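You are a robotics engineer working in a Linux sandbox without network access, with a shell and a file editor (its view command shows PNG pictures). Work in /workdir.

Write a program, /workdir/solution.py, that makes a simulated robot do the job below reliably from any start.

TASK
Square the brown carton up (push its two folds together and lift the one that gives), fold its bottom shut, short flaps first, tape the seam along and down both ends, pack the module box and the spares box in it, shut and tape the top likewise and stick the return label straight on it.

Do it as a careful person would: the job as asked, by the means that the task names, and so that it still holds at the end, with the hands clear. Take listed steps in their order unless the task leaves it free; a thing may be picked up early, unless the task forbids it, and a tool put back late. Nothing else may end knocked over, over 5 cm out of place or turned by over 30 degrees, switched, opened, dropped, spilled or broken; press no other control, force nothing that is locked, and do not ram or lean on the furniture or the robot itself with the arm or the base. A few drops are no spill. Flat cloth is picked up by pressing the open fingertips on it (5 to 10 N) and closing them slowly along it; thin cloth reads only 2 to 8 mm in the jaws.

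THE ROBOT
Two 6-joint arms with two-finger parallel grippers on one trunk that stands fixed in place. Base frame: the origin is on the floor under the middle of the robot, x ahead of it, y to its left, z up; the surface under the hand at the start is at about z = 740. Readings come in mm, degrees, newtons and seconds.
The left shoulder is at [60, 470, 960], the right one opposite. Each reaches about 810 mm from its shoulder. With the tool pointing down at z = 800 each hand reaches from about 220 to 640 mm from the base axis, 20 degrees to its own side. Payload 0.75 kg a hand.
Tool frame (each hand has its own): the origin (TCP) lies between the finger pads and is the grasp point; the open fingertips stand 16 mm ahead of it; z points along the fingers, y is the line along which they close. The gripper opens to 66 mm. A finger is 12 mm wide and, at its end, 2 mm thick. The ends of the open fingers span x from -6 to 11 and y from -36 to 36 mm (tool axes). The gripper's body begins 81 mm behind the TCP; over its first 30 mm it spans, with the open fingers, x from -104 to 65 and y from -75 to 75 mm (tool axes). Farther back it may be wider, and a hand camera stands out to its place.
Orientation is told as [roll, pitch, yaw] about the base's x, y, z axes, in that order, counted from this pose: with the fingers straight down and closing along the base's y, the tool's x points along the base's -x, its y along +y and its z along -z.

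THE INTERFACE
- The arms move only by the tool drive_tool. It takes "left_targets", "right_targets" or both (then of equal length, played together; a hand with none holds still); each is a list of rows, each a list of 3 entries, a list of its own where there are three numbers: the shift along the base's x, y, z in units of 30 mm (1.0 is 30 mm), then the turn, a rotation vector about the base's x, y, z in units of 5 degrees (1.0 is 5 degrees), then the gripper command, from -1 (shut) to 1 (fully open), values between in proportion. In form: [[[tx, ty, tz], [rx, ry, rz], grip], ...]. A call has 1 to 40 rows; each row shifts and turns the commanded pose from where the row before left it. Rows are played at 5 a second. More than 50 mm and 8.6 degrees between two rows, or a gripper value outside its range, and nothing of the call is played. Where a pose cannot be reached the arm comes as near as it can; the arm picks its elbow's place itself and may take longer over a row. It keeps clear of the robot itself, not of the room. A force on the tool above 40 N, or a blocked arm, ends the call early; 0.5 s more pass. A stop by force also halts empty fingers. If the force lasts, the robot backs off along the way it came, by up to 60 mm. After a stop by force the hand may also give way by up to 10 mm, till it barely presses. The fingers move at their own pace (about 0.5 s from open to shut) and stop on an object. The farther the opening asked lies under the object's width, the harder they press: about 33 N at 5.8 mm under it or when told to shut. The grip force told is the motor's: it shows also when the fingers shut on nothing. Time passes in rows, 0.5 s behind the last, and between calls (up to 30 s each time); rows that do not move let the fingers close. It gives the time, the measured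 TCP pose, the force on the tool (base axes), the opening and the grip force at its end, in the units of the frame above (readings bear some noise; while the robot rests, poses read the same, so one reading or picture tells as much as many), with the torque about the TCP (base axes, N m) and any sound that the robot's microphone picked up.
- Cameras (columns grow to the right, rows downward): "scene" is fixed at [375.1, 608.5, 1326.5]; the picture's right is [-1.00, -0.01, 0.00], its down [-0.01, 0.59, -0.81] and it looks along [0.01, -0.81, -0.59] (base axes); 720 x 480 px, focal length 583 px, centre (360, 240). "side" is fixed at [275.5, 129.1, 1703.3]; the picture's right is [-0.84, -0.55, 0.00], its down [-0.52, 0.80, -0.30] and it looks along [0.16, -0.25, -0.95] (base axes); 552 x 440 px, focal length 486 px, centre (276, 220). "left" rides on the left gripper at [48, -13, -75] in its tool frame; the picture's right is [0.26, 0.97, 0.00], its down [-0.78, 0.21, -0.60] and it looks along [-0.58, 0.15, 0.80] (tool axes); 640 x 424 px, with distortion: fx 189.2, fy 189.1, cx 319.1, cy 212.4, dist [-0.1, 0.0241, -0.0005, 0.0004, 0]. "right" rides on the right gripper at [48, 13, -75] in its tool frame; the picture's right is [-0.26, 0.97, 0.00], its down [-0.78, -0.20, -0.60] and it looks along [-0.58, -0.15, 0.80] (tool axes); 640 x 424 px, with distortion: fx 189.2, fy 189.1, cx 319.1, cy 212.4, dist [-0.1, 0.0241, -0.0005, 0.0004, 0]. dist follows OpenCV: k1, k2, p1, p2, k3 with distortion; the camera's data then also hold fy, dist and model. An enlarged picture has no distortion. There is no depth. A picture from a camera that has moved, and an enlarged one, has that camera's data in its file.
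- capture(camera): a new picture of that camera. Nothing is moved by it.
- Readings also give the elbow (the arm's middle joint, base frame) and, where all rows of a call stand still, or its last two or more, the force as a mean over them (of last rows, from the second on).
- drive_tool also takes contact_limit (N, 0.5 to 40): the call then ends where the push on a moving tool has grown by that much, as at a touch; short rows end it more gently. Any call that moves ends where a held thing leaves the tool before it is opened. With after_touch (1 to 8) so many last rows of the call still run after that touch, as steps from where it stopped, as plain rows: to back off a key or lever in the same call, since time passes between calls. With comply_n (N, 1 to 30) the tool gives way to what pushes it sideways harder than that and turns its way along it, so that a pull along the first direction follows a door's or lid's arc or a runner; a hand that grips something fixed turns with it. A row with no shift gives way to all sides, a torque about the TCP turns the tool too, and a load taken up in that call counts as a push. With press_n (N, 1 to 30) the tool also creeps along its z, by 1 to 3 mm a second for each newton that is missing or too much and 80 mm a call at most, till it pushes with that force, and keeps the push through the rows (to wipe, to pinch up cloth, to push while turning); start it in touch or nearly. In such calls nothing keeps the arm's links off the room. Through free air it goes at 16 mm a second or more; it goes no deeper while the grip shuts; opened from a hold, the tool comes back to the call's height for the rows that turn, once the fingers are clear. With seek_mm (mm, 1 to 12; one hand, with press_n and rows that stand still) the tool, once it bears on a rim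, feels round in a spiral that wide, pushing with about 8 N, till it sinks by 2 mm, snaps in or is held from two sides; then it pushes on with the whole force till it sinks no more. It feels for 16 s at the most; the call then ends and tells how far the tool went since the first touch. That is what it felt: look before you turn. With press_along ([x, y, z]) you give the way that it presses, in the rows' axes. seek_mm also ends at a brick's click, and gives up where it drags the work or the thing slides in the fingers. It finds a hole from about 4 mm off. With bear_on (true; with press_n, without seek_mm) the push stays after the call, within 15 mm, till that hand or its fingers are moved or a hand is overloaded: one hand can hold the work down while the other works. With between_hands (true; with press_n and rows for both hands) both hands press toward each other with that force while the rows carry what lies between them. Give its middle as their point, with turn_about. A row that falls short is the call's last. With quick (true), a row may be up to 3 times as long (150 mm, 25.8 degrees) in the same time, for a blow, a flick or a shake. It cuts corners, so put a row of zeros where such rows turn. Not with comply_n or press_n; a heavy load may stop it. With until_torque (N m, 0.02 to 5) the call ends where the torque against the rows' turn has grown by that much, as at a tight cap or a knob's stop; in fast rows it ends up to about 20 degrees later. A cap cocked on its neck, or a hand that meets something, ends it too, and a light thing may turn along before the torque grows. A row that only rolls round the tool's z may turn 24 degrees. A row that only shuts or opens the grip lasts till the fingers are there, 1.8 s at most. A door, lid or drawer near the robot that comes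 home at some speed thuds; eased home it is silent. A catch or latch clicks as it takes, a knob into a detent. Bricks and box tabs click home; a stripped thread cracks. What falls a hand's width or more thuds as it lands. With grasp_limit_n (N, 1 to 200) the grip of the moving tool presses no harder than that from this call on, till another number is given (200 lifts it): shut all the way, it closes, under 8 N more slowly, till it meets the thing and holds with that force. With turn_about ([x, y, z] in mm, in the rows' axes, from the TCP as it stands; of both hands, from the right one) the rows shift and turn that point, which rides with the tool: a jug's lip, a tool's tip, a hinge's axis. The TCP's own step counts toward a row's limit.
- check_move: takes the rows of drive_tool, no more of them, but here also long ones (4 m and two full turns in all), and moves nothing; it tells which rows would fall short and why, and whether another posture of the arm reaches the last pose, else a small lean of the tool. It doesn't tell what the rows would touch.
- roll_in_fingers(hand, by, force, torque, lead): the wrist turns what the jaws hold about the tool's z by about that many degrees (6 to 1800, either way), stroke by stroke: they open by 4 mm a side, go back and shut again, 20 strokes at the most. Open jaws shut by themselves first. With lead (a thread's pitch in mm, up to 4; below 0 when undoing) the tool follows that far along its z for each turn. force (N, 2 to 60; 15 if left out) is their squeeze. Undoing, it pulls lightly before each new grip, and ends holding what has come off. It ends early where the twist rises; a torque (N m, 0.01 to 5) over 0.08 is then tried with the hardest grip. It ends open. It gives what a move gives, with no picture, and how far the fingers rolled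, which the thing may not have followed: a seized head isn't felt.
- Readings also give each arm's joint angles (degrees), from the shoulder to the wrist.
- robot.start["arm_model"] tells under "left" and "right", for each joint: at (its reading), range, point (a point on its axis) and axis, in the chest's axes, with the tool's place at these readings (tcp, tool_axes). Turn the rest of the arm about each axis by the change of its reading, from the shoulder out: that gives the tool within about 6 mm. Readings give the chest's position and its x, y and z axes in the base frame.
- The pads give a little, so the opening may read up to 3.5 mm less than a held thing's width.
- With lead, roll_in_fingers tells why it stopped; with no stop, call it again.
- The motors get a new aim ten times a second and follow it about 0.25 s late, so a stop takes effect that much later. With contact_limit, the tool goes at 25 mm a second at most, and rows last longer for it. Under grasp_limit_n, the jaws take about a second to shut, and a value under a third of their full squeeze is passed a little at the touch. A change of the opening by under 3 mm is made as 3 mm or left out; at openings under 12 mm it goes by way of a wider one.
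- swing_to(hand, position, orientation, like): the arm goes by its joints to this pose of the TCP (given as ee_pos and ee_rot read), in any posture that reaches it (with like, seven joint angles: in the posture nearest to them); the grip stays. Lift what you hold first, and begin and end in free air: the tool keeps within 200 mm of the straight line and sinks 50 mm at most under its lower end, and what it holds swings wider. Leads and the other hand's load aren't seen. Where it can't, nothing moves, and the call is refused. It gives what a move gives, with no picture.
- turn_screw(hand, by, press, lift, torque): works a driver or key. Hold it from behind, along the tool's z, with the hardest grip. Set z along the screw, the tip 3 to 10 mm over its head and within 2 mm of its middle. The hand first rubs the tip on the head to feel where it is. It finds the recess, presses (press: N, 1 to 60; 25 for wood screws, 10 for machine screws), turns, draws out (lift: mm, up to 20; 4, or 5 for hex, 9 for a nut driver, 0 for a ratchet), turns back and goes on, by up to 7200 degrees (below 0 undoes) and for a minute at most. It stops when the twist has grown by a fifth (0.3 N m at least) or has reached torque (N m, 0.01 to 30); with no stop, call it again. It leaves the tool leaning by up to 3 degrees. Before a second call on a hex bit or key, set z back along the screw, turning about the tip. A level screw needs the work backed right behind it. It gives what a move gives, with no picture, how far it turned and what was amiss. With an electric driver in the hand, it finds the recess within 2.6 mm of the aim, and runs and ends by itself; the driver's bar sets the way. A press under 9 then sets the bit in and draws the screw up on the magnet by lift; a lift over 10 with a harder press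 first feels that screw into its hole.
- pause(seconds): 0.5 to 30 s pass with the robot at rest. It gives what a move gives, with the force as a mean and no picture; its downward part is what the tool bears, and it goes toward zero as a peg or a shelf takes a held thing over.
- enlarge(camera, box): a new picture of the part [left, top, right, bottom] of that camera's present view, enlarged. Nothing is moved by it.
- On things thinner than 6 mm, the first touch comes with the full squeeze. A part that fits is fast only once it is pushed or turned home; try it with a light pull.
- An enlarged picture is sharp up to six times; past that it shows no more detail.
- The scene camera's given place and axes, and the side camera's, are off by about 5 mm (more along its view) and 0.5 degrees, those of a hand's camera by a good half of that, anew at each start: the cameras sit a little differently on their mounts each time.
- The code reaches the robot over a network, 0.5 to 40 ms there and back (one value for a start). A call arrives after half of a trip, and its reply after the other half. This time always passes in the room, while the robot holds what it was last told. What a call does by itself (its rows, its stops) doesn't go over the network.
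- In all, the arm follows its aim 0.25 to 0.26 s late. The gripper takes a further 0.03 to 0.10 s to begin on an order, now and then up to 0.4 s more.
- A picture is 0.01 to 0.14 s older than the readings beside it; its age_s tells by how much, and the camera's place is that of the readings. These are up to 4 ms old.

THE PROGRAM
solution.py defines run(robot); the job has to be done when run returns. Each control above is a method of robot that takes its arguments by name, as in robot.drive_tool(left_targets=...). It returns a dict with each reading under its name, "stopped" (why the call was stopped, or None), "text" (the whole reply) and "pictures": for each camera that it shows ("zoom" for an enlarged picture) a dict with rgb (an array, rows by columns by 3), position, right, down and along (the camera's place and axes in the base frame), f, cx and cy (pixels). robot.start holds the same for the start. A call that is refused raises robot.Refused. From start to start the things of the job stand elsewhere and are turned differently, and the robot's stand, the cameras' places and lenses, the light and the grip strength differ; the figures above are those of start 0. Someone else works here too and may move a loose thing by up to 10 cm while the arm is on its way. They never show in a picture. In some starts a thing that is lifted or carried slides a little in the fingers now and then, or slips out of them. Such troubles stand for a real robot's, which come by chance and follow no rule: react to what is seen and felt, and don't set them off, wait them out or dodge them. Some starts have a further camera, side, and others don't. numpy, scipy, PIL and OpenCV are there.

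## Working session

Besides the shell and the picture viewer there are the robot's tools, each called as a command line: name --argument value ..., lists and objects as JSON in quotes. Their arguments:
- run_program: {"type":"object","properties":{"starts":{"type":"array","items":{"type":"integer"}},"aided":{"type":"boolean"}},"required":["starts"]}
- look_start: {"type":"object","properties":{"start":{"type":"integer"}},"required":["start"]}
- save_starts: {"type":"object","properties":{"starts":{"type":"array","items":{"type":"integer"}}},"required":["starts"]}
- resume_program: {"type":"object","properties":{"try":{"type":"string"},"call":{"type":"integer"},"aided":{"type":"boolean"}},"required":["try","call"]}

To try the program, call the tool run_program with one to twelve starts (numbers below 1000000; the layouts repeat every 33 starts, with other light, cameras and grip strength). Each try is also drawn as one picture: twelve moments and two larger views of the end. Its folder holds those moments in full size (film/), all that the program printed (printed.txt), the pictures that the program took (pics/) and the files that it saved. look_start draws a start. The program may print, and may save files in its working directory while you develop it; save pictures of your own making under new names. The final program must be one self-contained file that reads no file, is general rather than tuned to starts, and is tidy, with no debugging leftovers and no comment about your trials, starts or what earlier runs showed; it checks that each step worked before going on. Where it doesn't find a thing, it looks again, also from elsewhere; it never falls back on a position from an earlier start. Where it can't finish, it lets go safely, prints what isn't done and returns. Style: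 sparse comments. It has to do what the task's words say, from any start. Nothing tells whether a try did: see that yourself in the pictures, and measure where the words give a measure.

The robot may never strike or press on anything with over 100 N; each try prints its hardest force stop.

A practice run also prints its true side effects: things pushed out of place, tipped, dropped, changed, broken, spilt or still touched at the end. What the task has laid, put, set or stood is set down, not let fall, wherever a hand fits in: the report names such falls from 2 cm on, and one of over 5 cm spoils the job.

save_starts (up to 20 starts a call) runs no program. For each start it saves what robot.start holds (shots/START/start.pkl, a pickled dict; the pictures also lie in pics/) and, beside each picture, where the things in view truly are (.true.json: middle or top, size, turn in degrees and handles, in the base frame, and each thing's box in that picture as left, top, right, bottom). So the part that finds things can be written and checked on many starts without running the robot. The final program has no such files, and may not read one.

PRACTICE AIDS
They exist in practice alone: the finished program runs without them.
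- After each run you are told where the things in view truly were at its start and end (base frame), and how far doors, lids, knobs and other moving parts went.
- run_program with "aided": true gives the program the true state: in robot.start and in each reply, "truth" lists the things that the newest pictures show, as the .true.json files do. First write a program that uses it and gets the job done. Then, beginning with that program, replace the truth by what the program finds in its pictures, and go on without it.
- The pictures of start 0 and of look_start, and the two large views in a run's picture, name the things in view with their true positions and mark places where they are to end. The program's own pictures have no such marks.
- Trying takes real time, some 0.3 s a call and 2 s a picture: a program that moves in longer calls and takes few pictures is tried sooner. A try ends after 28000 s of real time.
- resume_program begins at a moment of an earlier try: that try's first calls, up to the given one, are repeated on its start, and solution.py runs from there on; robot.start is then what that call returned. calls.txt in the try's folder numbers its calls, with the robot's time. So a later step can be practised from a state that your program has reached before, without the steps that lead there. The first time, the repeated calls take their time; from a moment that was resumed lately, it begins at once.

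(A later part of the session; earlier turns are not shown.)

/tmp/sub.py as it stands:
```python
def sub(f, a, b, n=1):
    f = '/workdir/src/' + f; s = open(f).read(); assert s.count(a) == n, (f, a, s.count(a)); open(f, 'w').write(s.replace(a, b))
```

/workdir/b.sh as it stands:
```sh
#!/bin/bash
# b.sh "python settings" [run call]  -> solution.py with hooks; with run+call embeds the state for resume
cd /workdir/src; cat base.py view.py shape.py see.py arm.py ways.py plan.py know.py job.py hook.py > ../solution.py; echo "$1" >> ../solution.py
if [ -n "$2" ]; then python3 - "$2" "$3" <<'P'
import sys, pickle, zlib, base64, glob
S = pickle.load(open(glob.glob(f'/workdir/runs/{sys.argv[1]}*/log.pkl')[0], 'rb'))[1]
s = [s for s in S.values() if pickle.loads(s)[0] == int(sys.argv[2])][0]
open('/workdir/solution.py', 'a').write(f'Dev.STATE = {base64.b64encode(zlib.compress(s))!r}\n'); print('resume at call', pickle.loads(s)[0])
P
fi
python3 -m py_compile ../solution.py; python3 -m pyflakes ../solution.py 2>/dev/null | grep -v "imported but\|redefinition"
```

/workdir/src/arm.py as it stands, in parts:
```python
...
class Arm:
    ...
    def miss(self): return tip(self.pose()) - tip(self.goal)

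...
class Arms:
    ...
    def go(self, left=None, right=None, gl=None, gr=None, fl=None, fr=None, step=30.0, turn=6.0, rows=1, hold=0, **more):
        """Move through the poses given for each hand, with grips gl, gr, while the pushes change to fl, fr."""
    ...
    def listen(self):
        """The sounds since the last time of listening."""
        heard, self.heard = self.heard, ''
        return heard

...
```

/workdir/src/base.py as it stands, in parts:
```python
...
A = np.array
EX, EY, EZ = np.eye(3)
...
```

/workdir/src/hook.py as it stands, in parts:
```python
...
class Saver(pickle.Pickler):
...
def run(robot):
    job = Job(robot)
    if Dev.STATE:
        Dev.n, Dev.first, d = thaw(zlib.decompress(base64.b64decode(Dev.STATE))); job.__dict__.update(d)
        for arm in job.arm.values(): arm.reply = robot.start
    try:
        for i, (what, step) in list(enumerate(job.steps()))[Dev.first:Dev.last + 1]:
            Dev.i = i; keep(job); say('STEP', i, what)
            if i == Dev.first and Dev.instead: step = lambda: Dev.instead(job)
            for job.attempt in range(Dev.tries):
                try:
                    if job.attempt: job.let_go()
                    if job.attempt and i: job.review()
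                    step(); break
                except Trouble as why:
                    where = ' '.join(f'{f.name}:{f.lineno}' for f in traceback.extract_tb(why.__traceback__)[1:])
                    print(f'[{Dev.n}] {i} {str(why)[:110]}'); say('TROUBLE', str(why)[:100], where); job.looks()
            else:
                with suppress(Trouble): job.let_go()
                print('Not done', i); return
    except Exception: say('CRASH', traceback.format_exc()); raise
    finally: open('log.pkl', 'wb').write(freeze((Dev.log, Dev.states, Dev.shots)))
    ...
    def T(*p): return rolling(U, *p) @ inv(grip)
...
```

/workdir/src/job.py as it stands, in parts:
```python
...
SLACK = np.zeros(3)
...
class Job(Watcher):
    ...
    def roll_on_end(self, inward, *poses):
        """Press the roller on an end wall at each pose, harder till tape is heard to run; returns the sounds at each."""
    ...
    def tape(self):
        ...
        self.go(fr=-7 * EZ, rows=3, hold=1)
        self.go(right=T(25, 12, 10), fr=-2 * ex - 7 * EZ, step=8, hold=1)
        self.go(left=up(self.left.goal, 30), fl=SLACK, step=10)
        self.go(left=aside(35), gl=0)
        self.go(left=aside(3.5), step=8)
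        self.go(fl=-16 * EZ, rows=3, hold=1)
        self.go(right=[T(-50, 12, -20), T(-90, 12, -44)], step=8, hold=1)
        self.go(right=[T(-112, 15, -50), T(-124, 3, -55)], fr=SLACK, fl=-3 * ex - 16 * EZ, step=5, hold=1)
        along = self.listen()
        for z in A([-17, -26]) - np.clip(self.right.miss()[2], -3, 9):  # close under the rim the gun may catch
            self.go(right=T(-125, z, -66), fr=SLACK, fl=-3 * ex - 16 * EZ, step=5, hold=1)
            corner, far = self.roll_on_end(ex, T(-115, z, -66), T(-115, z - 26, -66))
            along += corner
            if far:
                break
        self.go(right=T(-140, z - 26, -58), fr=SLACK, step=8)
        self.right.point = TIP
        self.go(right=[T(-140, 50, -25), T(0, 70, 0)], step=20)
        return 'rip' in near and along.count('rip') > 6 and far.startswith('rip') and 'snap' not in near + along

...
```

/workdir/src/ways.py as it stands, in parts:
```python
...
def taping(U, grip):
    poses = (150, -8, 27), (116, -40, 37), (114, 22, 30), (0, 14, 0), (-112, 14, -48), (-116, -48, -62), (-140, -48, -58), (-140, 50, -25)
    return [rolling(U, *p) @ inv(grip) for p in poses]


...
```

```bash
cd /workdir/src; PYTHONPATH=/tmp python3 - <<'E'
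from sub import sub
sub('job.py', """        along = self.listen()
        for z in A([-17, -26]) - np.clip(self.right.miss()[2], -3, 9):  # close under the rim the gun may catch
            self.go(right=T(-125, z, -66), fr=SLACK, fl=-3 * ex - 16 * EZ, step=5, hold=1)
            corner, far = self.roll_on_end(ex, T(-115, z, -66), T(-115, z - 26, -66))
            along += corner
            if far:
                break
        self.go(right=T(-140, z - 26, -58), fr=SLACK, step=8)
""", """        along, high = self.listen(), np.clip(self.right.miss()[2], -3, 7)
        for out, top, end in ((-125, -17, -43), (-131, -26, -48)):  # close under the rim the gun may catch
            self.go(right=T(out, top - high, -66), fr=SLACK, fl=-3 * ex - 16 * EZ, step=5, hold=1)
            corner, far = self.roll_on_end(ex, T(-115, top - high, -66), T(-115, end - high, -66))
            along += corner
            if far:
                break
        self.go(right=T(-140, end - high, -58), fr=SLACK, step=8)
""")
sub('ways.py', "(-112, 14, -48), (-116, -48, -62), (-140, -48, -58)", "(-112, 14, -48), (-116, -48, -66), (-140, -48, -58)")
sub('hook.py', """job.__dict__.update(d)
        for arm""", """job.__dict__.update(d); job.rolled = False
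        for arm""")
E
cd ..; ./b.sh "Dev.tries = 1; Dev.last=3; Dev.instead=watch_tape" 139_start147 309
```

```text
resume at call 309
```

resume_program --try "runs/139_start147" --call 309 --aided true

```text
start 147: the program ran to its end; ended at 650 s after 98 calls; force stops 0; side effects: none; picture: runs/144_start147/film.png
truly, at the start (base frame, mm): brown carton middle [319.0, -3.0, 742.0], turned -101.0 degrees; module box middle [344.0, 173.0, 755.0], turned 1.0 degrees; brown carton inside top [278.0, 5.0, 813.0], turned -101.0 degrees; spares box middle [273.0, 297.0, 756.0], turned 134.0 degrees; return label middle [503.0, 219.0, 815.0], turned -114.0 degrees; guide pin middle [390.0, 460.0, 753.0], turned -87.0 degrees; brown carton left wall middle [325.0, 26.0, 748.0], turned to 2.0 degrees (shut 90.0, open 0.0); guide pin middle [450.0, 460.0, 753.0], turned -95.0 degrees; brown carton left top flap middle [404.0, 11.0, 748.0], turned to 0.0 degrees (shut 90.0, open 0.0); brown carton front top flap middle [402.0, -20.0, 742.0], turned to 0.0 degrees (shut 90.0, open 0.0); brown carton back wall middle [292.0, -141.0, 751.0], turned to 178.0 degrees (shut 90.0, open 0.0); brown carton back top flap middle [374.0, -157.0, 751.0], turned to 0.0 degrees (shut 90.0, open 0.0); power socket middle [325.0, 460.0, 749.0], turned 3.0 degrees; label feeder middle [533.0, 206.0, 777.0], turned -114.0 degrees; brown carton left bottom flap middle [247.0, 42.0, 748.0], turned to 0.0 degrees (shut 90.0, open 0.0); brown carton front bottom flap middle [237.0, 13.0, 742.0], turned to 0.0 degrees (shut 90.0, open 0.0)
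truly, at the end (base frame, mm): brown carton middle [309.0, -195.0, 859.0], turned -45.0 degrees; module box middle [419.0, 330.0, 755.0], turned 0.0 degrees; brown carton inside top [360.0, -144.0, 901.0], turned -45.0 degrees; spares box middle [267.0, 377.0, 756.0], turned 113.0 degrees; return label middle [503.0, 219.0, 815.0], turned -114.0 degrees; brown carton left bottom flap middle [314.0, -97.0, 903.0], turned to 90.0 degrees (shut 90.0, open 0.0); brown carton front bottom flap middle [335.0, -170.0, 907.0], turned to 90.3 degrees (shut 90.0, open 0.0); brown carton back bottom flap middle [387.0, -119.0, 907.0], turned to 90.3 degrees (shut 90.0, open 0.0); brown carton left wall middle [289.0, -72.0, 859.0], turned to 89.7 degrees (shut 90.0, open 0.0); brown carton right bottom flap middle [407.0, -192.0, 903.0], turned to 90.0 degrees (shut 90.0, open 0.0); brown carton back wall middle [412.0, -94.0, 859.0], turned to 90.3 degrees (shut 90.0, open 0.0); brown carton right wall middle [432.0, -217.0, 859.0], turned to 89.7 degrees (shut 90.0, open 0.0); brown carton left top flap middle [289.0, -72.0, 779.0], turned to 0.0 degrees (shut 90.0, open 0.0); brown carton front top flap middle [310.0, -194.0, 775.0], turned to 1.3 degrees (shut 90.0, open 0.0); brown carton back top flap middle [412.0, -95.0, 775.0], turned to 1.4 degrees (shut 90.0, open 0.0); brown carton right top flap middle [432.0, -217.0, 779.0], turned to -0.0 degrees (shut 90.0, open 0.0)
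truly, parts that move: brown carton left wall turns from 90 (shut) to 0 (open) degrees: 2 at the start, 2 to 89.7 on the way, 89.7 at the end; brown carton left top flap turns from 90 (shut) to 0 (open) degrees: 0 at the start, 0 to 0 on the way, 0 at the end; brown carton front top flap turns from 90 (shut) to 0 (open) degrees: 0 at the start, 0 to 6.2 on the way, 1.3 at the end; brown carton back wall turns from 90 (shut) to 0 (open) degrees: 178 at the start, 90.3 to 178 on the way, 90.3 at the end; brown carton back top flap turns from 90 (shut) to 0 (open) degrees: 0 at the start, -3 to 1.5 on the way, 1.4 at the end; brown carton left bottom flap turns from 90 (shut) to 0 (open) degrees: 0 at the start, 0 to 90 on the way, 90 at the end; brown carton front bottom flap turns from 90 (shut) to 0 (open) degrees: 0 at the start, 0 to 90.3 on the way, 90.3 at the end; brown carton back bottom flap turns from 90 (shut) to 0 (open) degrees: 90.3 at the start, 90.3 to 90.3 on the way, 90.3 at the end
```

```bash
cd /workdir; W=170 ./L 144_start147 360 410 | grep -v "^$" | tail -24 | cut -c1-170;  ./b.sh "Dev.tries = 1; Dev.last=3; Dev.instead=watch_tape" 139_start140 278
```

```text
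[371] g:2288 l [352 -63 917] e[0 1 5] 1d F[0 -1 23] w32.9 | r [197 37 1048] e[1 1 8] 1d F[2 -16 -7] w21.7
[374]  roller believed [-125 4 10] true [-123 -2 11] dlean 0.0 carton [-6 3 -49] yaw -1
[375] g:2288 l [351 -63 917] e[0 1 5] 1d F[0 -1 23] w32.9 | r [181 54 994] e[2 2 7] 1d F[4 -17 -5] w21.7
[378]  roller believed [-127 3 -19] true [-125 -3 -19] dlean 0.0 carton [-6 3 -49] yaw -1
[379] g:2288 l [353 -63 917] e[1 1 5] 1d F[13 -15 24] w33.2 | r [189 44 994] e[3 -1 7] 1d F[-8 23 -5] w22.0 heard: rip
[382]  roller believed [-110 0 -14] true [-115 -7 -20] dlean -2.9 carton [-5 5 -49] yaw 0
[383] g:2288 l [353 -62 917] e[1 1 5] 1d F[12 -14 24] w33.2 | r [190 43 974] e[4 -2 13] 1d F[-6 6 2] w22.0 heard: rip
[386]  roller believed [-109 2 -35] true [-114 -6 -41] dlean -2.5 carton [-4 6 -49] yaw 0
[387] g:2288 r [182 55 984] e[2 4 3] F[0 4 -9] w22.0
[390]  roller believed [-141 3 -46] true [-147 -5 -52] dlean -3.0 carton [-5 6 -49] yaw 0
[391] g:2288 r [399 -165 1161] e[2 0 5] 1d F[-4 -4 -11] w22.0 heard: snap
[394]  roller believed [3 5 74] true [-2 -2 77] dlean -1.8 carton [-5 5 -49] yaw 0
[394] WHOLE True
[395] watch_:2299 l [353 -62 923] e[1 2 -4] 1d F[1 -2 -6] w32.9
[396] watch_:2299 l [356 -14 989] e[1 0 -2] F[9 -10 -2] w32.9
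[397] put_ba:1539 l [400 332 992] e[0 2 2] F[9 -4 0] w32.9 | r [443 -376 951] e[74 7 140] 28d F[-1 2 -14] w22.0
[398] put_ba:1539 l [400 332 992] e[0 2 2] F[8 -3 1] w32.9 | r [367 -384 811] e[-2 -1 0] 1d F[2 -2 -1] w22.0
[399] set_do:1527 r [368 -384 774] e[0 0 2] 1d F[-5 -2 -1] w22.0
[400] set_do:1529 r [364 -385 752] e[-4 -2 -2] 1d F[-6 -2 12] w21.7
[401] set_do:1532 r [365 -385 752] e[-3 -1 -2] 1d F[-4 -1 4] w49.7
[402] set_do:1535 r [365 -386 813] e[-3 -2 -2] 1d F[2 2 -8] w49.7
[403] review:1449 l [304 -40 1047] e[-3 0 1] F[-4 10 -3] w32.9 | r [359 -365 1002] e[83 -122 -44] 45d F[2 -1 -6] w49.7
[404] review:1449 l [304 -40 1047] e[-3 0 2] F[-2 7 -2] w32.9 | r [278 -244 1047] e[2 -1 2] 1d F[-1 -2 -5] w49.7
[407] SEE carton inverted [366 -147 -45 89 92 90 94 90] m0.89 s185 err [5 -3 0 -1 2 0 4 0] z859 up-1.000 of [184, 84, 135, 155, 187, 128, 170, 99]
resume at call 278
```

resume_program --try "runs/139_start140" --call 278 --aided true

```text
start 140: the program ran to its end; ended at 616 s after 99 calls; force stops 0; side effects: none; picture: runs/145_start140/film.png
truly, at the start (base frame, mm): brown carton middle [463.0, -96.0, 742.0], turned -76.0 degrees; module box middle [403.0, 92.0, 755.0], turned -2.0 degrees; brown carton inside top [422.0, -106.0, 813.0], turned -76.0 degrees; spares box middle [447.0, 308.0, 756.0], turned -97.0 degrees; return label middle [637.0, 142.0, 815.0], turned -61.0 degrees; brown carton left bottom flap middle [378.0, -86.0, 748.0], turned to 0.0 degrees (shut 90.0, open 0.0); brown carton front bottom flap middle [382.0, -116.0, 742.0], turned to 0.0 degrees (shut 90.0, open 0.0); brown carton left wall middle [456.0, -66.0, 748.0], turned to 2.0 degrees (shut 90.0, open 0.0); brown carton back bottom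 flap middle [415.0, -252.0, 751.0], turned to 0.0 degrees (shut 90.0, open 0.0); brown carton left top flap middle [533.0, -47.0, 748.0], turned to 0.0 degrees (shut 90.0, open 0.0); brown carton back wall middle [497.0, -231.0, 751.0], turned to 178.0 degrees (shut 90.0, open 0.0); brown carton right bottom flap middle [426.0, -280.0, 744.0], turned to -0.0 degrees (shut 90.0, open 0.0); brown carton front top flap middle [544.0, -75.0, 742.0], turned to 0.0 degrees (shut 90.0, open 0.0); brown carton right wall middle [504.0, -261.0, 744.0], turned to 2.0 degrees (shut 90.0, open 0.0); brown carton back top flap middle [578.0, -211.0, 751.0], turned to 0.0 degrees (shut 90.0, open 0.0); power socket middle [425.0, 410.0, 749.0], turned 3.0 degrees
truly, at the end (base frame, mm): brown carton middle [358.0, -212.0, 859.0], turned -51.0 degrees; module box middle [335.0, 244.0, 755.0], turned 67.0 degrees; brown carton inside top [414.0, -167.0, 901.0], turned -51.0 degrees; spares box middle [447.0, 308.0, 756.0], turned -97.0 degrees; return label middle [637.0, 142.0, 815.0], turned -61.0 degrees; brown carton left bottom flap middle [372.0, -113.0, 903.0], turned to 90.0 degrees (shut 90.0, open 0.0); brown carton front bottom flap middle [386.0, -190.0, 907.0], turned to 90.3 degrees (shut 90.0, open 0.0); brown carton back bottom flap middle [439.0, -141.0, 907.0], turned to 90.3 degrees (shut 90.0, open 0.0); brown carton left wall middle [349.0, -86.0, 859.0], turned to 91.7 degrees (shut 90.0, open 0.0); brown carton right bottom flap middle [454.0, -218.0, 903.0], turned to 90.0 degrees (shut 90.0, open 0.0); brown carton back wall middle [467.0, -118.0, 859.0], turned to 88.3 degrees (shut 90.0, open 0.0); brown carton right wall middle [477.0, -244.0, 859.0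], turned to 91.7 degrees (shut 90.0, open 0.0); brown carton left top flap middle [349.0, -86.0, 779.0], turned to 0.1 degrees (shut 90.0, open 0.0); brown carton front top flap middle [359.0, -212.0, 775.0], turned to 1.4 degrees (shut 90.0, open 0.0); brown carton back top flap middle [467.0, -119.0, 775.0], turned to 1.3 degrees (shut 90.0, open 0.0); brown carton right top flap middle [477.0, -244.0, 779.0], turned to 0.2 degrees (shut 90.0, open 0.0)
truly, parts that move: brown carton left bottom flap turns from 90 (shut) to 0 (open) degrees: 0 at the start, 0 to 109.5 on the way, 90 at the end; brown carton front bottom flap turns from 90 (shut) to 0 (open) degrees: 0 at the start, 0 to 90.4 on the way, 90.3 at the end; brown carton left wall turns from 90 (shut) to 0 (open) degrees: 2 at the start, 2 to 135 on the way, 91.7 at the end; brown carton back bottom flap turns from 90 (shut) to 0 (open) degrees: 0 at the start, 0 to 90.4 on the way, 90.3 at the end; brown carton left top flap turns from 90 (shut) to 0 (open) degrees: 0 at the start, 0 to 0.1 on the way, 0.1 at the end; brown carton back wall turns from 90 (shut) to 0 (open) degrees: 178 at the start, 45 to 178 on the way, 88.3 at the end; brown carton right bottom flap turns from 90 (shut) to 0 (open) degrees: -0 at the start, -0 to 106 on the way, 90 at the end; brown carton front top flap turns from 90 (shut) to 0 (open) degrees: 0 at the start, -0.3 to 9.5 on the way, 1.4 at the end
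```

```bash
cd /workdir; W=170 ./L 145_start140 330 380 | grep -v "^$" | tail -24 | cut -c1-170
```

```text
[343]  roller believed [-128 1 4] true [-120 -3 7] dlean 1.2 carton [-9 5 -48] yaw -2
[344] g:2288 l [411 -83 915] e[1 5 3] 1d F[-1 2 21] w32.6 | r [253 47 992] e[-2 3 3] 1d F[2 -16 -4] w21.7
[347]  roller believed [-130 1 -18] true [-122 -4 -16] dlean 0.9 carton [-8 5 -48] yaw -2
[348] g:2288 l [412 -83 915] e[2 4 3] 1d F[8 -11 22] w32.8 | r [258 36 992] e[-3 0 3] 1d F[-6 23 -6] w21.8 heard: rip
[351]  roller believed [-116 -2 -15] true [-115 -9 -17] dlean -1.1 carton [-6 7 -49] yaw 0
[352] g:2288 l [413 -83 915] e[3 5 3] F[7 -8 22] w33.0 | r [259 35 971] e[-2 -1 8] 1d F[-6 7 2] w21.8 heard: rip
[355]  roller believed [-114 -1 -35] true [-115 -11 -38] dlean -1.4 carton [-4 10 -49] yaw 1
[356] g:2288 r [254 46 980] e[-1 3 -2] 1d F[-1 3 -11] w21.8 heard: rip
[359]  roller believed [-141 1 -46] true [-142 -8 -49] dlean -1.4 carton [-5 9 -48] yaw 1
[360] g:2288 r [445 -192 1152] e[3 1 1] F[-4 -2 -12] w21.8 heard: snap
[363]  roller believed [1 4 71] true [-1 -4 72] dlean 0.9 carton [-6 8 -48] yaw 0
[363] WHOLE True
[364] watch_:2299 l [413 -85 927] e[3 3 0] 1d F[8 -8 -3] w32.5
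[365] watch_:2299 l [421 -38 988] e[1 1 -3] 1d F[16 -15 -1] w32.5
[366] put_ba:1539 l [402 331 993] e[2 1 3] F[10 -5 1] w32.5
[367] put_ba:1539 r [517 -362 992] e[19 89 181] 46d F[1 -1 0] w21.7
[368] put_ba:1539 r [497 -448 814] e[-1 3 3] F[1 -1 0] w21.7
[369] set_do:1527 r [496 -449 774] e[-1 3 1] F[-8 0 1] w21.7
[370] set_do:1529 r [493 -450 753] e[-4 2 -1] 1d F[-8 0 9] w21.7
[371] set_do:1532 r [493 -450 753] e[-4 2 -1] 1d F[1 0 2] w49.7
[372] set_do:1535 r [492 -450 811] e[-4 1 -4] 1d F[4 0 -7] w49.7
[373] review:1449 l [351 -65 1048] e[0 1 2] F[-7 14 -5] w32.5 | r [342 -249 969] e[28 7 -77] 62d F[1 1 -7] w49.7
[374] review:1449 l [351 -66 1048] e[0 1 2] F[-6 13 -5] w32.5 | r [315 -255 1047] e[0 2 1] F[1 -1 -5] w49.7
[377] SEE carton inverted [414 -168 -51 92 81 90 86 90] m0.91 s216 err [1 -2 0 1 -9 0 -4 0] z859 up-1.000 of [216, 48, 83, 213, 216, 149, 135, 42]
```

```bash
cd /workdir; (python3 dev/dry2.py 127_start83 | grep -v hop | tail -8) ; src/build.sh base.py view.py shape.py see.py arm.py ways.py plan.py know.py job.py; python3 -m pyflakes solution.py; wc solution.py; head -20 solution.py; mkdir -p keep; cp solution.py keep/final_v1.py
```

```text
  station [415. -90. -43.]
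  carry left module box [440. 375.]
  drag [380.  60. -90.]
  carry left module box [275.  60.]
  carry right module box [415. -90.]
  carry left spares box [290.  45.]
  carry right spares box [415. -90.]
  ok 410
  2129  13301 101481 solution.py
"""Erects, packs, tapes and labels a carton with two arms. Lengths are in mm, angles in degrees, forces in N."""
from contextlib import suppress

import cv2
import numpy as np
from scipy.spatial import cKDTree
from scipy.spatial.transform import Rotation

A = np.array
EX, EY, EZ = np.eye(3)
HANDS = ('left', 'right')
BENCH = 740.0
DOWN = np.diag([-1.0, 1.0, -1.0])
TIP = A([0, 0, 16.0])


class Trouble(Exception):
    """A step did not work."""
python3.13: No module named pyflakes
```

run_program --starts '[200,201,202,203,204,205]' --aided false

```text
start 200: the program ran to its end; ended at 1131 s after 646 calls; force stops 0; side effects: none; picture: runs/146_start200/film.png
truly, at the start (base frame, mm): brown carton middle [378.0, -168.0, 742.0], turned -40.0 degrees; module box middle [423.0, 44.0, 755.0], turned 16.0 degrees; brown carton inside top [351.0, -201.0, 813.0], turned -40.0 degrees; spares box middle [375.0, 216.0, 756.0], turned -129.0 degrees; return label middle [575.0, 125.0, 815.0], turned -97.0 degrees; brown carton left wall middle [355.0, -149.0, 748.0], turned to 2.0 degrees (shut 90.0, open 0.0); brown carton left bottom flap middle [303.0, -211.0, 748.0], turned to 0.0 degrees (shut 90.0, open 0.0); brown carton left top flap middle [406.0, -88.0, 748.0], turned to 0.0 degrees (shut 90.0, open 0.0); brown carton front bottom flap middle [324.0, -233.0, 742.0], turned to 0.0 degrees (shut 90.0, open 0.0); brown carton front top flap middle [431.0, -104.0, 742.0], turned to 0.0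 degrees (shut 90.0, open 0.0); brown carton back wall middle [485.0, -258.0, 751.0], turned to 178.0 degrees (shut 90.0, open 0.0); brown carton back bottom flap middle [432.0, -322.0, 751.0], turned to 0.0 degrees (shut 90.0, open 0.0); brown carton back top flap middle [539.0, -193.0, 751.0], turned to 0.0 degrees (shut 90.0, open 0.0); label feeder middle [608.0, 121.0, 777.0], turned -97.0 degrees; brown carton right top flap middle [559.0, -216.0, 744.0], turned to -0.0 degrees (shut 90.0, open 0.0); power socket middle [375.0, 360.0, 749.0], turned 3.0 degrees
truly, at the end (base frame, mm): brown carton middle [467.0, -115.0, 790.0], turned -47.0 degrees; module box middle [413.0, -164.0, 762.0], turned 134.0 degrees; brown carton inside top [414.0, -164.0, 748.0], turned -47.0 degrees; spares box middle [413.0, -164.0, 793.0], turned -47.0 degrees; return label middle [388.0, -186.0, 840.0], turned -137.0 degrees; brown carton left top flap middle [369.0, -116.0, 834.0], turned to 89.9 degrees (shut 90.0, open 0.0); brown carton back top flap middle [387.0, -189.0, 838.0], turned to 90.3 degrees (shut 90.0, open 0.0); brown carton front top flap middle [441.0, -140.0, 838.0], turned to 90.2 degrees (shut 90.0, open 0.0); brown carton left wall middle [344.0, -90.0, 790.0], turned to 90.2 degrees (shut 90.0, open 0.0); brown carton back wall middle [361.0, -213.0, 790.0], turned to 89.8 degrees (shut 90.0, open 0.0); brown carton right top flap middle [459.0, -212.0, 834.0], turned to 89.9 degrees (shut 90.0, open 0.0); brown carton left bottom flap middle [369.0, -116.0, 745.0], turned to 89.7 degrees (shut 90.0, open 0.0); brown carton right wall middle [484.0, -239.0, 790.0], turned to 90.2 degrees (shut 90.0, open 0.0); brown carton back bottom flap middle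 [387.0, -189.0, 742.0], turned to 90.0 degrees (shut 90.0, open 0.0); brown carton front bottom flap middle [441.0, -140.0, 742.0], turned to 90.0 degrees (shut 90.0, open 0.0); label feeder middle [608.0, 121.0, 777.0], turned -97.0 degrees
truly, parts that move: brown carton left wall turns from 90 (shut) to 0 (open) degrees: 2 at the start, 2 to 135 on the way, 90.2 at the end; brown carton left bottom flap turns from 90 (shut) to 0 (open) degrees: 0 at the start, 0 to 107.6 on the way, 89.7 at the end; brown carton left top flap turns from 90 (shut) to 0 (open) degrees: 0 at the start, -1.1 to 103.2 on the way, 89.9 at the end; brown carton front bottom flap turns from 90 (shut) to 0 (open) degrees: 0 at the start, 0 to 90.4 on the way, 90 at the end; brown carton front top flap turns from 90 (shut) to 0 (open) degrees: 0 at the start, -55 to 90.4 on the way, 90.2 at the end; brown carton back wall turns from 90 (shut) to 0 (open) degrees: 178 at the start, 45 to 178 on the way, 89.8 at the end; brown carton back bottom flap turns from 90 (shut) to 0 (open) degrees: 0 at the start, -0.5 to 90.4 on the way, 90 at the end; brown carton back top flap turns from 90 (shut) to 0 (open) degrees: 0 at the start, -59.4 to 90.4 on the way, 90.3 at the end

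start 201: the program ran to its end; ended at 1272 s after 679 calls; force stops 0; side effects: none; picture: runs/146_start201/film.png
truly, at the start (base frame, mm): brown carton middle [384.0, -143.0, 742.0], turned -80.0 degrees; module box middle [240.0, 130.0, 755.0], turned -74.0 degrees; brown carton inside top [342.0, -151.0, 813.0], turned -80.0 degrees; spares box middle [359.0, 167.0, 756.0], turned -24.0 degrees; return label middle [470.0, 93.0, 815.0], turned -104.0 degrees; brown carton back wall middle [409.0, -281.0, 751.0], turned to 178.0 degrees (shut 90.0, open 0.0); brown carton back bottom flap middle [326.0, -296.0, 751.0], turned to 0.0 degrees (shut 90.0, open 0.0); brown carton right wall middle [414.0, -311.0, 744.0], turned to 2.0 degrees (shut 90.0, open 0.0); brown carton back top flap middle [491.0, -266.0, 751.0], turned to 0.0 degrees (shut 90.0, open 0.0); label feeder middle [502.0, 85.0, 777.0], turned -104.0 degrees; brown carton right bottom flap middle [335.0, -325.0, 744.0], turned to -0.0 degrees (shut 90.0, open 0.0); brown carton right top flap middle [493.0, -296.0, 744.0], turned to -0.0 degrees (shut 90.0, open 0.0); brown carton left wall middle [378.0, -114.0, 748.0], turned to 2.0 degrees (shut 90.0, open 0.0); brown carton front bottom flap middle [301.0, -158.0, 742.0], turned to 0.0 degrees (shut 90.0, open 0.0); brown carton front top flap middle [466.0, -128.0, 742.0], turned to 0.0 degrees (shut 90.0, open 0.0); brown carton left bottom flap middle [300.0, -128.0, 748.0], turned to 0.0 degrees (shut 90.0, open 0.0)
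truly, at the end (base frame, mm): brown carton middle [420.0, -122.0, 790.0], turned -46.0 degrees; module box middle [368.0, -172.0, 762.0], turned 133.0 degrees; brown carton inside top [369.0, -171.0, 748.0], turned -46.0 degrees; spares box middle [364.0, -165.0, 793.0], turned -46.0 degrees; return label middle [341.0, -189.0, 840.0], turned -136.0 degrees; brown carton left top flap middle [321.0, -123.0, 834.0], turned to 89.9 degrees (shut 90.0, open 0.0); brown carton back top flap middle [340.0, -194.0, 838.0], turned to 90.3 degrees (shut 90.0, open 0.0); brown carton front top flap middle [395.0, -146.0, 838.0], turned to 90.2 degrees (shut 90.0, open 0.0); brown carton left wall middle [297.0, -97.0, 790.0], turned to 91.4 degrees (shut 90.0, open 0.0); brown carton back wall middle [314.0, -218.0, 790.0], turned to 88.6 degrees (shut 90.0, open 0.0); brown carton right top flap middle [414.0, -217.0, 834.0], turned to 89.9 degrees (shut 90.0, open 0.0); brown carton left bottom flap middle [321.0, -123.0, 745.0], turned to 89.7 degrees (shut 90.0, open 0.0); brown carton right wall middle [438.0, -243.0, 790.0], turned to 91.4 degrees (shut 90.0, open 0.0); brown carton back bottom flap middle [340.0, -194.0, 742.0], turned to 90.0 degrees (shut 90.0, open 0.0); brown carton front bottom flap middle [395.0, -146.0, 742.0], turned to 90.0 degrees (shut 90.0, open 0.0); brown carton right bottom flap middle [414.0, -217.0, 745.0], turned to 89.7 degrees (shut 90.0, open 0.0)
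truly, parts that move: brown carton back wall turns from 90 (shut) to 0 (open) degrees: 178 at the start, 45 to 178 on the way, 88.6 at the end; brown carton back bottom flap turns from 90 (shut) to 0 (open) degrees: 0 at the start, 0 to 90.4 on the way, 90 at the end; brown carton right wall turns from 90 (shut) to 0 (open) degrees: 2 at the start, 2 to 135 on the way, 91.4 at the end; brown carton back top flap turns from 90 (shut) to 0 (open) degrees: 0 at the start, -58.8 to 90.4 on the way, 90.3 at the end; brown carton right bottom flap turns from 90 (shut) to 0 (open) degrees: -0 at the start, -0 to 107.8 on the way, 89.7 at the end; brown carton right top flap turns from 90 (shut) to 0 (open) degrees: -0 at the start, -0 to 104.3 on the way, 89.9 at the end; brown carton left wall turns from 90 (shut) to 0 (open) degrees: 2 at the start, 2 to 135 on the way, 91.4 at the end; brown carton front bottom flap turns from 90 (shut) to 0 (open) degrees: 0 at the start, 0 to 90.4 on the way, 90 at the end
Trouble with squaring the carton up: stopped in row 6 (left hand): the held thing left the tool; the commanded pose is now the measured one

start 202: the program ran to its end; ended at 1136 s after 642 calls; force stops 0; side effects: none; picture: runs/146_start202/film.png
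truly, at the start (base frame, mm): brown carton middle [301.0, -203.0, 742.0], turned -77.0 degrees; module box middle [337.0, 5.0, 755.0], turned 178.0 degrees; brown carton inside top [260.0, -213.0, 813.0], turned -77.0 degrees; spares box middle [446.0, 172.0, 756.0], turned 170.0 degrees; return label middle [508.0, 25.0, 815.0], turned -86.0 degrees; brown carton back wall middle [333.0, -339.0, 751.0], turned to 178.0 degrees (shut 90.0, open 0.0); brown carton left wall middle [295.0, -174.0, 748.0], turned to 2.0 degrees (shut 90.0, open 0.0); brown carton back top flap middle [415.0, -320.0, 751.0], turned to 0.0 degrees (shut 90.0, open 0.0); brown carton front top flap middle [383.0, -184.0, 742.0], turned to 0.0 degrees (shut 90.0, open 0.0); brown carton left top flap middle [372.0, -156.0, 748.0], turned to 0.0 degrees (shut 90.0, open 0.0); brown carton back bottom flap middle [252.0, -358.0, 751.0], turned to 0.0 degrees (shut 90.0, open 0.0); brown carton right wall middle [340.0, -369.0, 744.0], turned to 2.0 degrees (shut 90.0, open 0.0); brown carton left bottom flap middle [217.0, -192.0, 748.0], turned to 0.0 degrees (shut 90.0, open 0.0); brown carton front bottom flap middle [220.0, -222.0, 742.0], turned to 0.0 degrees (shut 90.0, open 0.0); brown carton right top flap middle [418.0, -351.0, 744.0], turned to -0.0 degrees (shut 90.0, open 0.0); label feeder middle [541.0, 27.0, 777.0], turned -86.0 degrees
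truly, at the end (base frame, mm): brown carton middle [428.0, -118.0, 790.0], turned -47.0 degrees; module box middle [374.0, -164.0, 762.0], turned 132.0 degrees; brown carton inside top [376.0, -167.0, 748.0], turned -47.0 degrees; spares box middle [373.0, -164.0, 793.0], turned 133.0 degrees; return label middle [350.0, -185.0, 840.0], turned -137.0 degrees; brown carton left top flap middle [330.0, -119.0, 834.0], turned to 89.9 degrees (shut 90.0, open 0.0); brown carton back top flap middle [348.0, -190.0, 838.0], turned to 90.2 degrees (shut 90.0, open 0.0); brown carton front top flap middle [402.0, -142.0, 838.0], turned to 90.2 degrees (shut 90.0, open 0.0); brown carton left wall middle [306.0, -92.0, 790.0], turned to 90.7 degrees (shut 90.0, open 0.0); brown carton back wall middle [322.0, -215.0, 790.0], turned to 89.3 degrees (shut 90.0, open 0.0); brown carton right top flap middle [421.0, -214.0, 834.0], turned to 89.9 degrees (shut 90.0, open 0.0); brown carton left bottom flap middle [330.0, -119.0, 745.0], turned to 89.7 degrees (shut 90.0, open 0.0); brown carton right wall middle [445.0, -241.0, 790.0], turned to 90.7 degrees (shut 90.0, open 0.0); brown carton back bottom flap middle [348.0, -190.0, 742.0], turned to 90.0 degrees (shut 90.0, open 0.0); brown carton front bottom flap middle [402.0, -142.0, 742.0], turned to 90.0 degrees (shut 90.0, open 0.0); brown carton right bottom flap middle [421.0, -214.0, 745.0], turned to 89.7 degrees (shut 90.0, open 0.0)
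truly, parts that move: brown carton back wall turns from 90 (shut) to 0 (open) degrees: 178 at the start, 45 to 178 on the way, 89.3 at the end; brown carton left wall turns from 90 (shut) to 0 (open) degrees: 2 at the start, 2 to 135 on the way, 90.7 at the end; brown carton back top flap turns from 90 (shut) to 0 (open) degrees: 0 at the start, -59.5 to 90.4 on the way, 90.2 at the end; brown carton front top flap turns from 90 (shut) to 0 (open) degrees: 0 at the start, -57.5 to 90.4 on the way, 90.2 at the end; brown carton left top flap turns from 90 (shut) to 0 (open) degrees: 0 at the start, 0 to 106.4 on the way, 89.9 at the end; brown carton back bottom flap turns from 90 (shut) to 0 (open) degrees: 0 at the start, 0 to 90.4 on the way, 90 at the end; brown carton right wall turns from 90 (shut) to 0 (open) degrees: 2 at the start, 2 to 135 on the way, 90.7 at the end; brown carton left bottom flap turns from 90 (shut) to 0 (open) degrees: 0 at the start, 0 to 109.1 on the way, 89.7 at the end

start 203: the program ran to its end; ended at 1178 s after 658 calls; force stops 0; side effects: none; picture: runs/146_start203/film.png
truly, at the start (base frame, mm): brown carton middle [471.0, -84.0, 742.0], turned -110.0 degrees; module box middle [408.0, 91.0, 755.0], turned -5.0 degrees; brown carton inside top [431.0, -69.0, 813.0], turned -110.0 degrees; spares box middle [391.0, 203.0, 756.0], turned 108.0 degrees; return label middle [579.0, 130.0, 815.0], turned -62.0 degrees; brown carton back bottom flap middle [345.0, -187.0, 751.0], turned to 0.0 degrees (shut 90.0, open 0.0); brown carton front bottom flap middle [392.0, -55.0, 742.0], turned to 0.0 degrees (shut 90.0, open 0.0); brown carton left bottom flap middle [406.0, -28.0, 748.0], turned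 to 0.0 degrees (shut 90.0, open 0.0); brown carton right bottom flap middle [338.0, -217.0, 744.0], turned to -0.0 degrees (shut 90.0, open 0.0); brown carton back wall middle [424.0, -215.0, 751.0], turned to 178.0 degrees (shut 90.0, open 0.0); brown carton left wall middle [481.0, -55.0, 748.0], turned to 2.0 degrees (shut 90.0, open 0.0); brown carton right wall middle [414.0, -244.0, 744.0], turned to 2.0 degrees (shut 90.0, open 0.0); brown carton back top flap middle [503.0, -244.0, 751.0], turned to 0.0 degrees (shut 90.0, open 0.0); brown carton left top flap middle [556.0, -82.0, 748.0], turned to 0.0 degrees (shut 90.0, open 0.0); brown carton front top flap middle [550.0, -112.0, 742.0], turned to 0.0 degrees (shut 90.0, open 0.0); brown carton right top flap middle [489.0, -271.0, 744.0], turned to -0.0 degrees (shut 90.0, open 0.0)
truly, at the end (base frame, mm): brown carton middle [472.0, -124.0, 790.0], turned -47.0 degrees; module box middle [417.0, -172.0, 762.0], turned -47.0 degrees; brown carton inside top [420.0, -173.0, 748.0], turned -47.0 degrees; spares box middle [415.0, -172.0, 793.0], turned 133.0 degrees; return label middle [392.0, -195.0, 840.0], turned -143.0 degrees; brown carton left top flap middle [372.0, -124.0, 834.0], turned to 89.9 degrees (shut 90.0, open 0.0); brown carton back top flap middle [390.0, -194.0, 838.0], turned to 90.3 degrees (shut 90.0, open 0.0); brown carton front top flap middle [446.0, -148.0, 838.0], turned to 90.2 degrees (shut 90.0, open 0.0); brown carton left wall middle [349.0, -97.0, 790.0], turned to 91.6 degrees (shut 90.0, open 0.0); brown carton back wall middle [364.0, -219.0, 790.0], turned to 88.4 degrees (shut 90.0, open 0.0); brown carton right top flap middle [464.0, -219.0, 834.0], turned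 to 89.9 degrees (shut 90.0, open 0.0); brown carton left bottom flap middle [372.0, -124.0, 745.0], turned to 89.7 degrees (shut 90.0, open 0.0); brown carton right wall middle [488.0, -246.0, 790.0], turned to 91.6 degrees (shut 90.0, open 0.0); brown carton back bottom flap middle [390.0, -194.0, 742.0], turned to 90.0 degrees (shut 90.0, open 0.0); brown carton front bottom flap middle [446.0, -148.0, 742.0], turned to 90.0 degrees (shut 90.0, open 0.0); blue tape gun middle [489.0, -409.0, 769.0], turned 10.0 degrees
truly, parts that move: brown carton back bottom flap turns from 90 (shut) to 0 (open) degrees: 0 at the start, 0 to 90.4 on the way, 90 at the end; brown carton front bottom flap turns from 90 (shut) to 0 (open) degrees: 0 at the start, -0.1 to 90.4 on the way, 90 at the end; brown carton left bottom flap turns from 90 (shut) to 0 (open) degrees: 0 at the start, 0 to 109 on the way, 89.7 at the end; brown carton right bottom flap turns from 90 (shut) to 0 (open) degrees: -0 at the start, -0 to 108.4 on the way, 89.7 at the end; brown carton back wall turns from 90 (shut) to 0 (open) degrees: 178 at the start, 45 to 178 on the way, 88.4 at the end; brown carton left wall turns from 90 (shut) to 0 (open) degrees: 2 at the start, 2 to 135 on the way, 91.6 at the end; brown carton right wall turns from 90 (shut) to 0 (open) degrees: 2 at the start, 2 to 135 on the way, 91.6 at the end; brown carton back top flap turns from 90 (shut) to 0 (open) degrees: 0 at the start, -58.1 to 90.4 on the way, 90.3 at the end
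Not done: the label is not straight

start 204: the program ran to its end; ended at 1134 s after 616 calls; force stops 0; side effects: none; picture: runs/146_start204/film.png
truly, at the start (base frame, mm): module box middle [279.0, 4.0, 755.0], turned 14.0 degrees; brown carton inside top [382.0, -142.0, 813.0], turned -133.0 degrees; spares box middle [323.0, 116.0, 756.0], turned 84.0 degrees; return label middle [462.0, 28.0, 815.0], turned -81.0 degrees; label feeder middle [494.0, 33.0, 777.0], turned -81.0 degrees; brown carton left bottom flap middle [375.0, -94.0, 748.0], turned to 0.0 degrees (shut 90.0, open 0.0); brown carton back wall middle [316.0, -272.0, 751.0], turned to 178.0 degrees (shut 90.0, open 0.0); brown carton back bottom flap middle [255.0, -215.0, 751.0], turned to 0.0 degrees (shut 90.0, open 0.0); brown carton front bottom flap middle [351.0, -113.0, 742.0], turned to 0.0 degrees (shut 90.0, open 0.0); brown carton right wall middle [295.0, -294.0, 744.0], turned to 2.0 degrees (shut 90.0, open 0.0); brown carton back top flap middle [377.0, -330.0, 751.0], turned to 0.0 degrees (shut 90.0, open 0.0); brown carton left wall middle [433.0, -149.0, 748.0], turned to 2.0 degrees (shut 90.0, open 0.0); brown carton right top flap middle [353.0, -349.0, 744.0], turned to -0.0 degrees (shut 90.0, open 0.0); brown carton front top flap middle [473.0, -229.0, 742.0], turned to 0.0 degrees (shut 90.0, open 0.0); brown carton left top flap middle [491.0, -204.0, 748.0], turned to 0.0 degrees (shut 90.0, open 0.0); guide pin middle [340.0, 310.0, 753.0], turned -87.0 degrees
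truly, at the end (base frame, mm): brown carton middle [415.0, -124.0, 790.0], turned -48.0 degrees; module box middle [360.0, -172.0, 762.0], turned -49.0 degrees; brown carton inside top [362.0, -172.0, 748.0], turned -48.0 degrees; spares box middle [361.0, -175.0, 793.0], turned 133.0 degrees; return label middle [335.0, -188.0, 840.0], turned -138.0 degrees; brown carton left top flap middle [316.0, -122.0, 834.0], turned to 89.9 degrees (shut 90.0, open 0.0); brown carton back top flap middle [333.0, -194.0, 838.0], turned to 90.3 degrees (shut 90.0, open 0.0); brown carton front top flap middle [389.0, -148.0, 838.0], turned to 90.2 degrees (shut 90.0, open 0.0); brown carton left wall middle [293.0, -95.0, 790.0], turned to 91.3 degrees (shut 90.0, open 0.0); brown carton back wall middle [307.0, -218.0, 790.0], turned to 88.7 degrees (shut 90.0, open 0.0); brown carton right top flap middle [406.0, -219.0, 834.0], turned to 89.9 degrees (shut 90.0, open 0.0); brown carton left bottom flap middle [316.0, -122.0, 745.0], turned to 89.7 degrees (shut 90.0, open 0.0); brown carton right wall middle [430.0, -246.0, 790.0], turned to 91.3 degrees (shut 90.0, open 0.0); brown carton back bottom flap middle [333.0, -194.0, 742.0], turned to 90.0 degrees (shut 90.0, open 0.0); brown carton front bottom flap middle [389.0, -148.0, 742.0], turned to 90.0 degrees (shut 90.0, open 0.0); label feeder middle [494.0, 33.0, 777.0], turned -81.0 degrees
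truly, parts that move: brown carton left bottom flap turns from 90 (shut) to 0 (open) degrees: 0 at the start, 0 to 108.3 on the way, 89.7 at the end; brown carton back wall turns from 90 (shut) to 0 (open) degrees: 178 at the start, 45 to 178 on the way, 88.7 at the end; brown carton back bottom flap turns from 90 (shut) to 0 (open) degrees: 0 at the start, 0 to 90.4 on the way, 90 at the end; brown carton front bottom flap turns from 90 (shut) to 0 (open) degrees: 0 at the start, -0.2 to 90.4 on the way, 90 at the end; brown carton right wall turns from 90 (shut) to 0 (open) degrees: 2 at the start, 2 to 135 on the way, 91.3 at the end; brown carton back top flap turns from 90 (shut) to 0 (open) degrees: 0 at the start, -59.1 to 90.4 on the way, 90.3 at the end; brown carton left wall turns from 90 (shut) to 0 (open) degrees: 2 at the start, 2 to 135 on the way, 91.3 at the end; brown carton right top flap turns from 90 (shut) to 0 (open) degrees: -0 at the start, -0.1 to 105.2 on the way, 89.9 at the end

start 205: the program ran to its end; ended at 1165 s after 650 calls; force stops 0; side effects: none; picture: runs/146_start205/film.png
truly, at the start (base frame, mm): brown carton middle [519.0, -150.0, 742.0], turned -107.0 degrees; module box middle [420.0, 45.0, 755.0], turned 0.0 degrees; brown carton inside top [479.0, -138.0, 813.0], turned -107.0 degrees; spares box middle [351.0, 172.0, 756.0], turned 121.0 degrees; return label middle [583.0, 100.0, 815.0], turned -90.0 degrees; brown carton back bottom flap middle [399.0, -260.0, 751.0], turned to 0.0 degrees (shut 90.0, open 0.0); brown carton right bottom flap middle [394.0, -290.0, 744.0], turned to -0.0 degrees (shut 90.0, open 0.0); brown carton back wall middle [480.0, -284.0, 751.0], turned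 to 178.0 degrees (shut 90.0, open 0.0); brown carton front bottom flap middle [439.0, -126.0, 742.0], turned to 0.0 degrees (shut 90.0, open 0.0); brown carton right wall middle [471.0, -313.0, 744.0], turned to 2.0 degrees (shut 90.0, open 0.0); brown carton left bottom flap middle [451.0, -98.0, 748.0], turned to 0.0 degrees (shut 90.0, open 0.0); brown carton left wall middle [528.0, -121.0, 748.0], turned to 2.0 degrees (shut 90.0, open 0.0); brown carton back top flap middle [560.0, -308.0, 751.0], turned to 0.0 degrees (shut 90.0, open 0.0); brown carton right top flap middle [548.0, -336.0, 744.0], turned to -0.0 degrees (shut 90.0, open 0.0); brown carton front top flap middle [600.0, -174.0, 742.0], turned to 0.0 degrees (shut 90.0, open 0.0); brown carton left top flap middle [605.0, -144.0, 748.0], turned to 0.0 degrees (shut 90.0, open 0.0)
truly, at the end (base frame, mm): brown carton middle [482.0, -113.0, 790.0], turned -47.0 degrees; module box middle [428.0, -162.0, 762.0], turned 133.0 degrees; brown carton inside top [430.0, -163.0, 748.0], turned -47.0 degrees; spares box middle [426.0, -159.0, 793.0], turned 133.0 degrees; return label middle [407.0, -178.0, 840.0], turned -137.0 degrees; brown carton left top flap middle [383.0, -114.0, 834.0], turned to 89.9 degrees (shut 90.0, open 0.0); brown carton back top flap middle [402.0, -186.0, 838.0], turned to 90.2 degrees (shut 90.0, open 0.0); brown carton front top flap middle [456.0, -138.0, 838.0], turned to 90.2 degrees (shut 90.0, open 0.0); brown carton left wall middle [359.0, -88.0, 790.0], turned to 90.8 degrees (shut 90.0, open 0.0); brown carton back wall middle [376.0, -210.0, 790.0], turned to 89.2 degrees (shut 90.0, open 0.0); brown carton right top flap middle [475.0, -210.0, 834.0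], turned to 89.9 degrees (shut 90.0, open 0.0); brown carton left bottom flap middle [383.0, -114.0, 745.0], turned to 89.7 degrees (shut 90.0, open 0.0); brown carton right wall middle [499.0, -236.0, 790.0], turned to 90.8 degrees (shut 90.0, open 0.0); brown carton back bottom flap middle [402.0, -186.0, 742.0], turned to 90.0 degrees (shut 90.0, open 0.0); brown carton front bottom flap middle [456.0, -138.0, 742.0], turned to 90.0 degrees (shut 90.0, open 0.0); brown carton right bottom flap middle [475.0, -210.0, 745.0], turned to 89.7 degrees (shut 90.0, open 0.0)
truly, parts that move: brown carton back bottom flap turns from 90 (shut) to 0 (open) degrees: 0 at the start, -0.2 to 90.4 on the way, 90 at the end; brown carton right bottom flap turns from 90 (shut) to 0 (open) degrees: -0 at the start, -0 to 108.5 on the way, 89.7 at the end; brown carton back wall turns from 90 (shut) to 0 (open) degrees: 178 at the start, 45 to 178 on the way, 89.2 at the end; brown carton front bottom flap turns from 90 (shut) to 0 (open) degrees: 0 at the start, 0 to 90.4 on the way, 90 at the end; brown carton right wall turns from 90 (shut) to 0 (open) degrees: 2 at the start, 2 to 135 on the way, 90.8 at the end; brown carton left bottom flap turns from 90 (shut) to 0 (open) degrees: 0 at the start, 0 to 109.5 on the way, 89.7 at the end; brown carton left wall turns from 90 (shut) to 0 (open) degrees: 2 at the start, 2 to 135 on the way, 90.8 at the end; brown carton back top flap turns from 90 (shut) to 0 (open) degrees: 0 at the start, -58.9 to 90.4 on the way, 90.2 at the end
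```

```bash
cd /workdir; cat /tmp/end.py; python3 /tmp/end.py 146_start200 146_start201 146_start202 146_start203 146_start204 146_start205; ls runs/146_start203/pics | tail -30; tail -62 runs/146_start203/calls.txt | cut -c1-150
```

```text
import sys, glob
exec(open('/workdir/dev/st.py').read())
ims = []
for r in sys.argv[1:]:
    fs = sorted(glob.glob(rundir(r) + '/pics/*.png'), key=lambda f: int(f.split('/')[-1].split('_')[0]))[-3:]
    d = {f.split('_')[-1][:-4]: rgb(f) for f in fs}
    row = [d['left'][20:330, 140:500], d['right'][20:330, 140:500]]
    for i in row: cv2.putText(np.ascontiguousarray(i), r, (5, 20), 0, 0.6, (255, 255, 0), 2)
    ims += row
sheet(ims, 4)
639_left.json
639_left.png
640_right.json
640_right.png
641_scene.json
641_scene.png
644_left.json
644_left.png
645_right.json
645_right.png
646_scene.json
646_scene.png
649_left.json
649_left.png
650_right.json
650_right.png
651_scene.json
651_scene.png
687_left.json
687_left.png
688_right.json
688_right.png
689_scene.json
689_scene.png
690_left.json
690_left.png
691_right.json
691_right.png
692_scene.json
692_scene.png
597 1100.3 s capture
598 1100.3 s capture
599 1100.3 s capture
600 1103.0 s drive_tool
601 1104.5 s drive_tool
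602 1106.0 s drive_tool
603 1108.2 s drive_tool
604 1110.1 s drive_tool
605 1110.1 s capture
606 1110.1 s capture
607 1110.1 s capture
608 1116.3 s drive_tool
609 1120.8 s drive_tool
610 1120.8 s capture
611 1120.8 s capture
612 1120.8 s capture
613 1123.2 s drive_tool
614 1124.1 s drive_tool
615 1124.1 s capture
616 1124.1 s capture
617 1124.1 s capture
618 1126.7 s drive_tool
619 1127.6 s drive_tool
620 1131.1 s drive_tool
621 1132.3 s drive_tool
622 1137.7 s drive_tool
623 1138.8 s drive_tool
624 1139.7 s drive_tool
625 1140.8 s drive_tool
626 1141.5 s drive_tool
627 1142.4 s drive_tool
628 1143.3 s drive_tool
629 1144.4 s drive_tool
630 1145.1 s drive_tool
631 1146.4 s drive_tool
632 1148.5 s drive_tool
633 1149.6 s drive_tool
634 1150.3 s drive_tool
635 1152.1 s drive_tool
636 1153.2 s drive_tool
637 1154.1 s drive_tool
638 1155.2 s drive_tool
639 1155.9 s drive_tool
640 1156.8 s drive_tool
641 1157.7 s drive_tool
642 1158.8 s drive_tool
643 1159.5 s drive_tool
644 1160.2 s drive_tool
645 1161.1 s drive_tool
646 1162.2 s drive_tool
647 1163.0 s drive_tool
648 1164.0 s drive_tool
649 1170.8 s drive_tool
650 1172.4 s drive_tool
651 1173.6 s swing_to
652 1177.1 s drive_tool
653 1177.1 s capture
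654 1177.1 s capture
655 1177.2 s capture
656 1177.8 s capture
657 1177.8 s capture
658 1177.8 s capture
```

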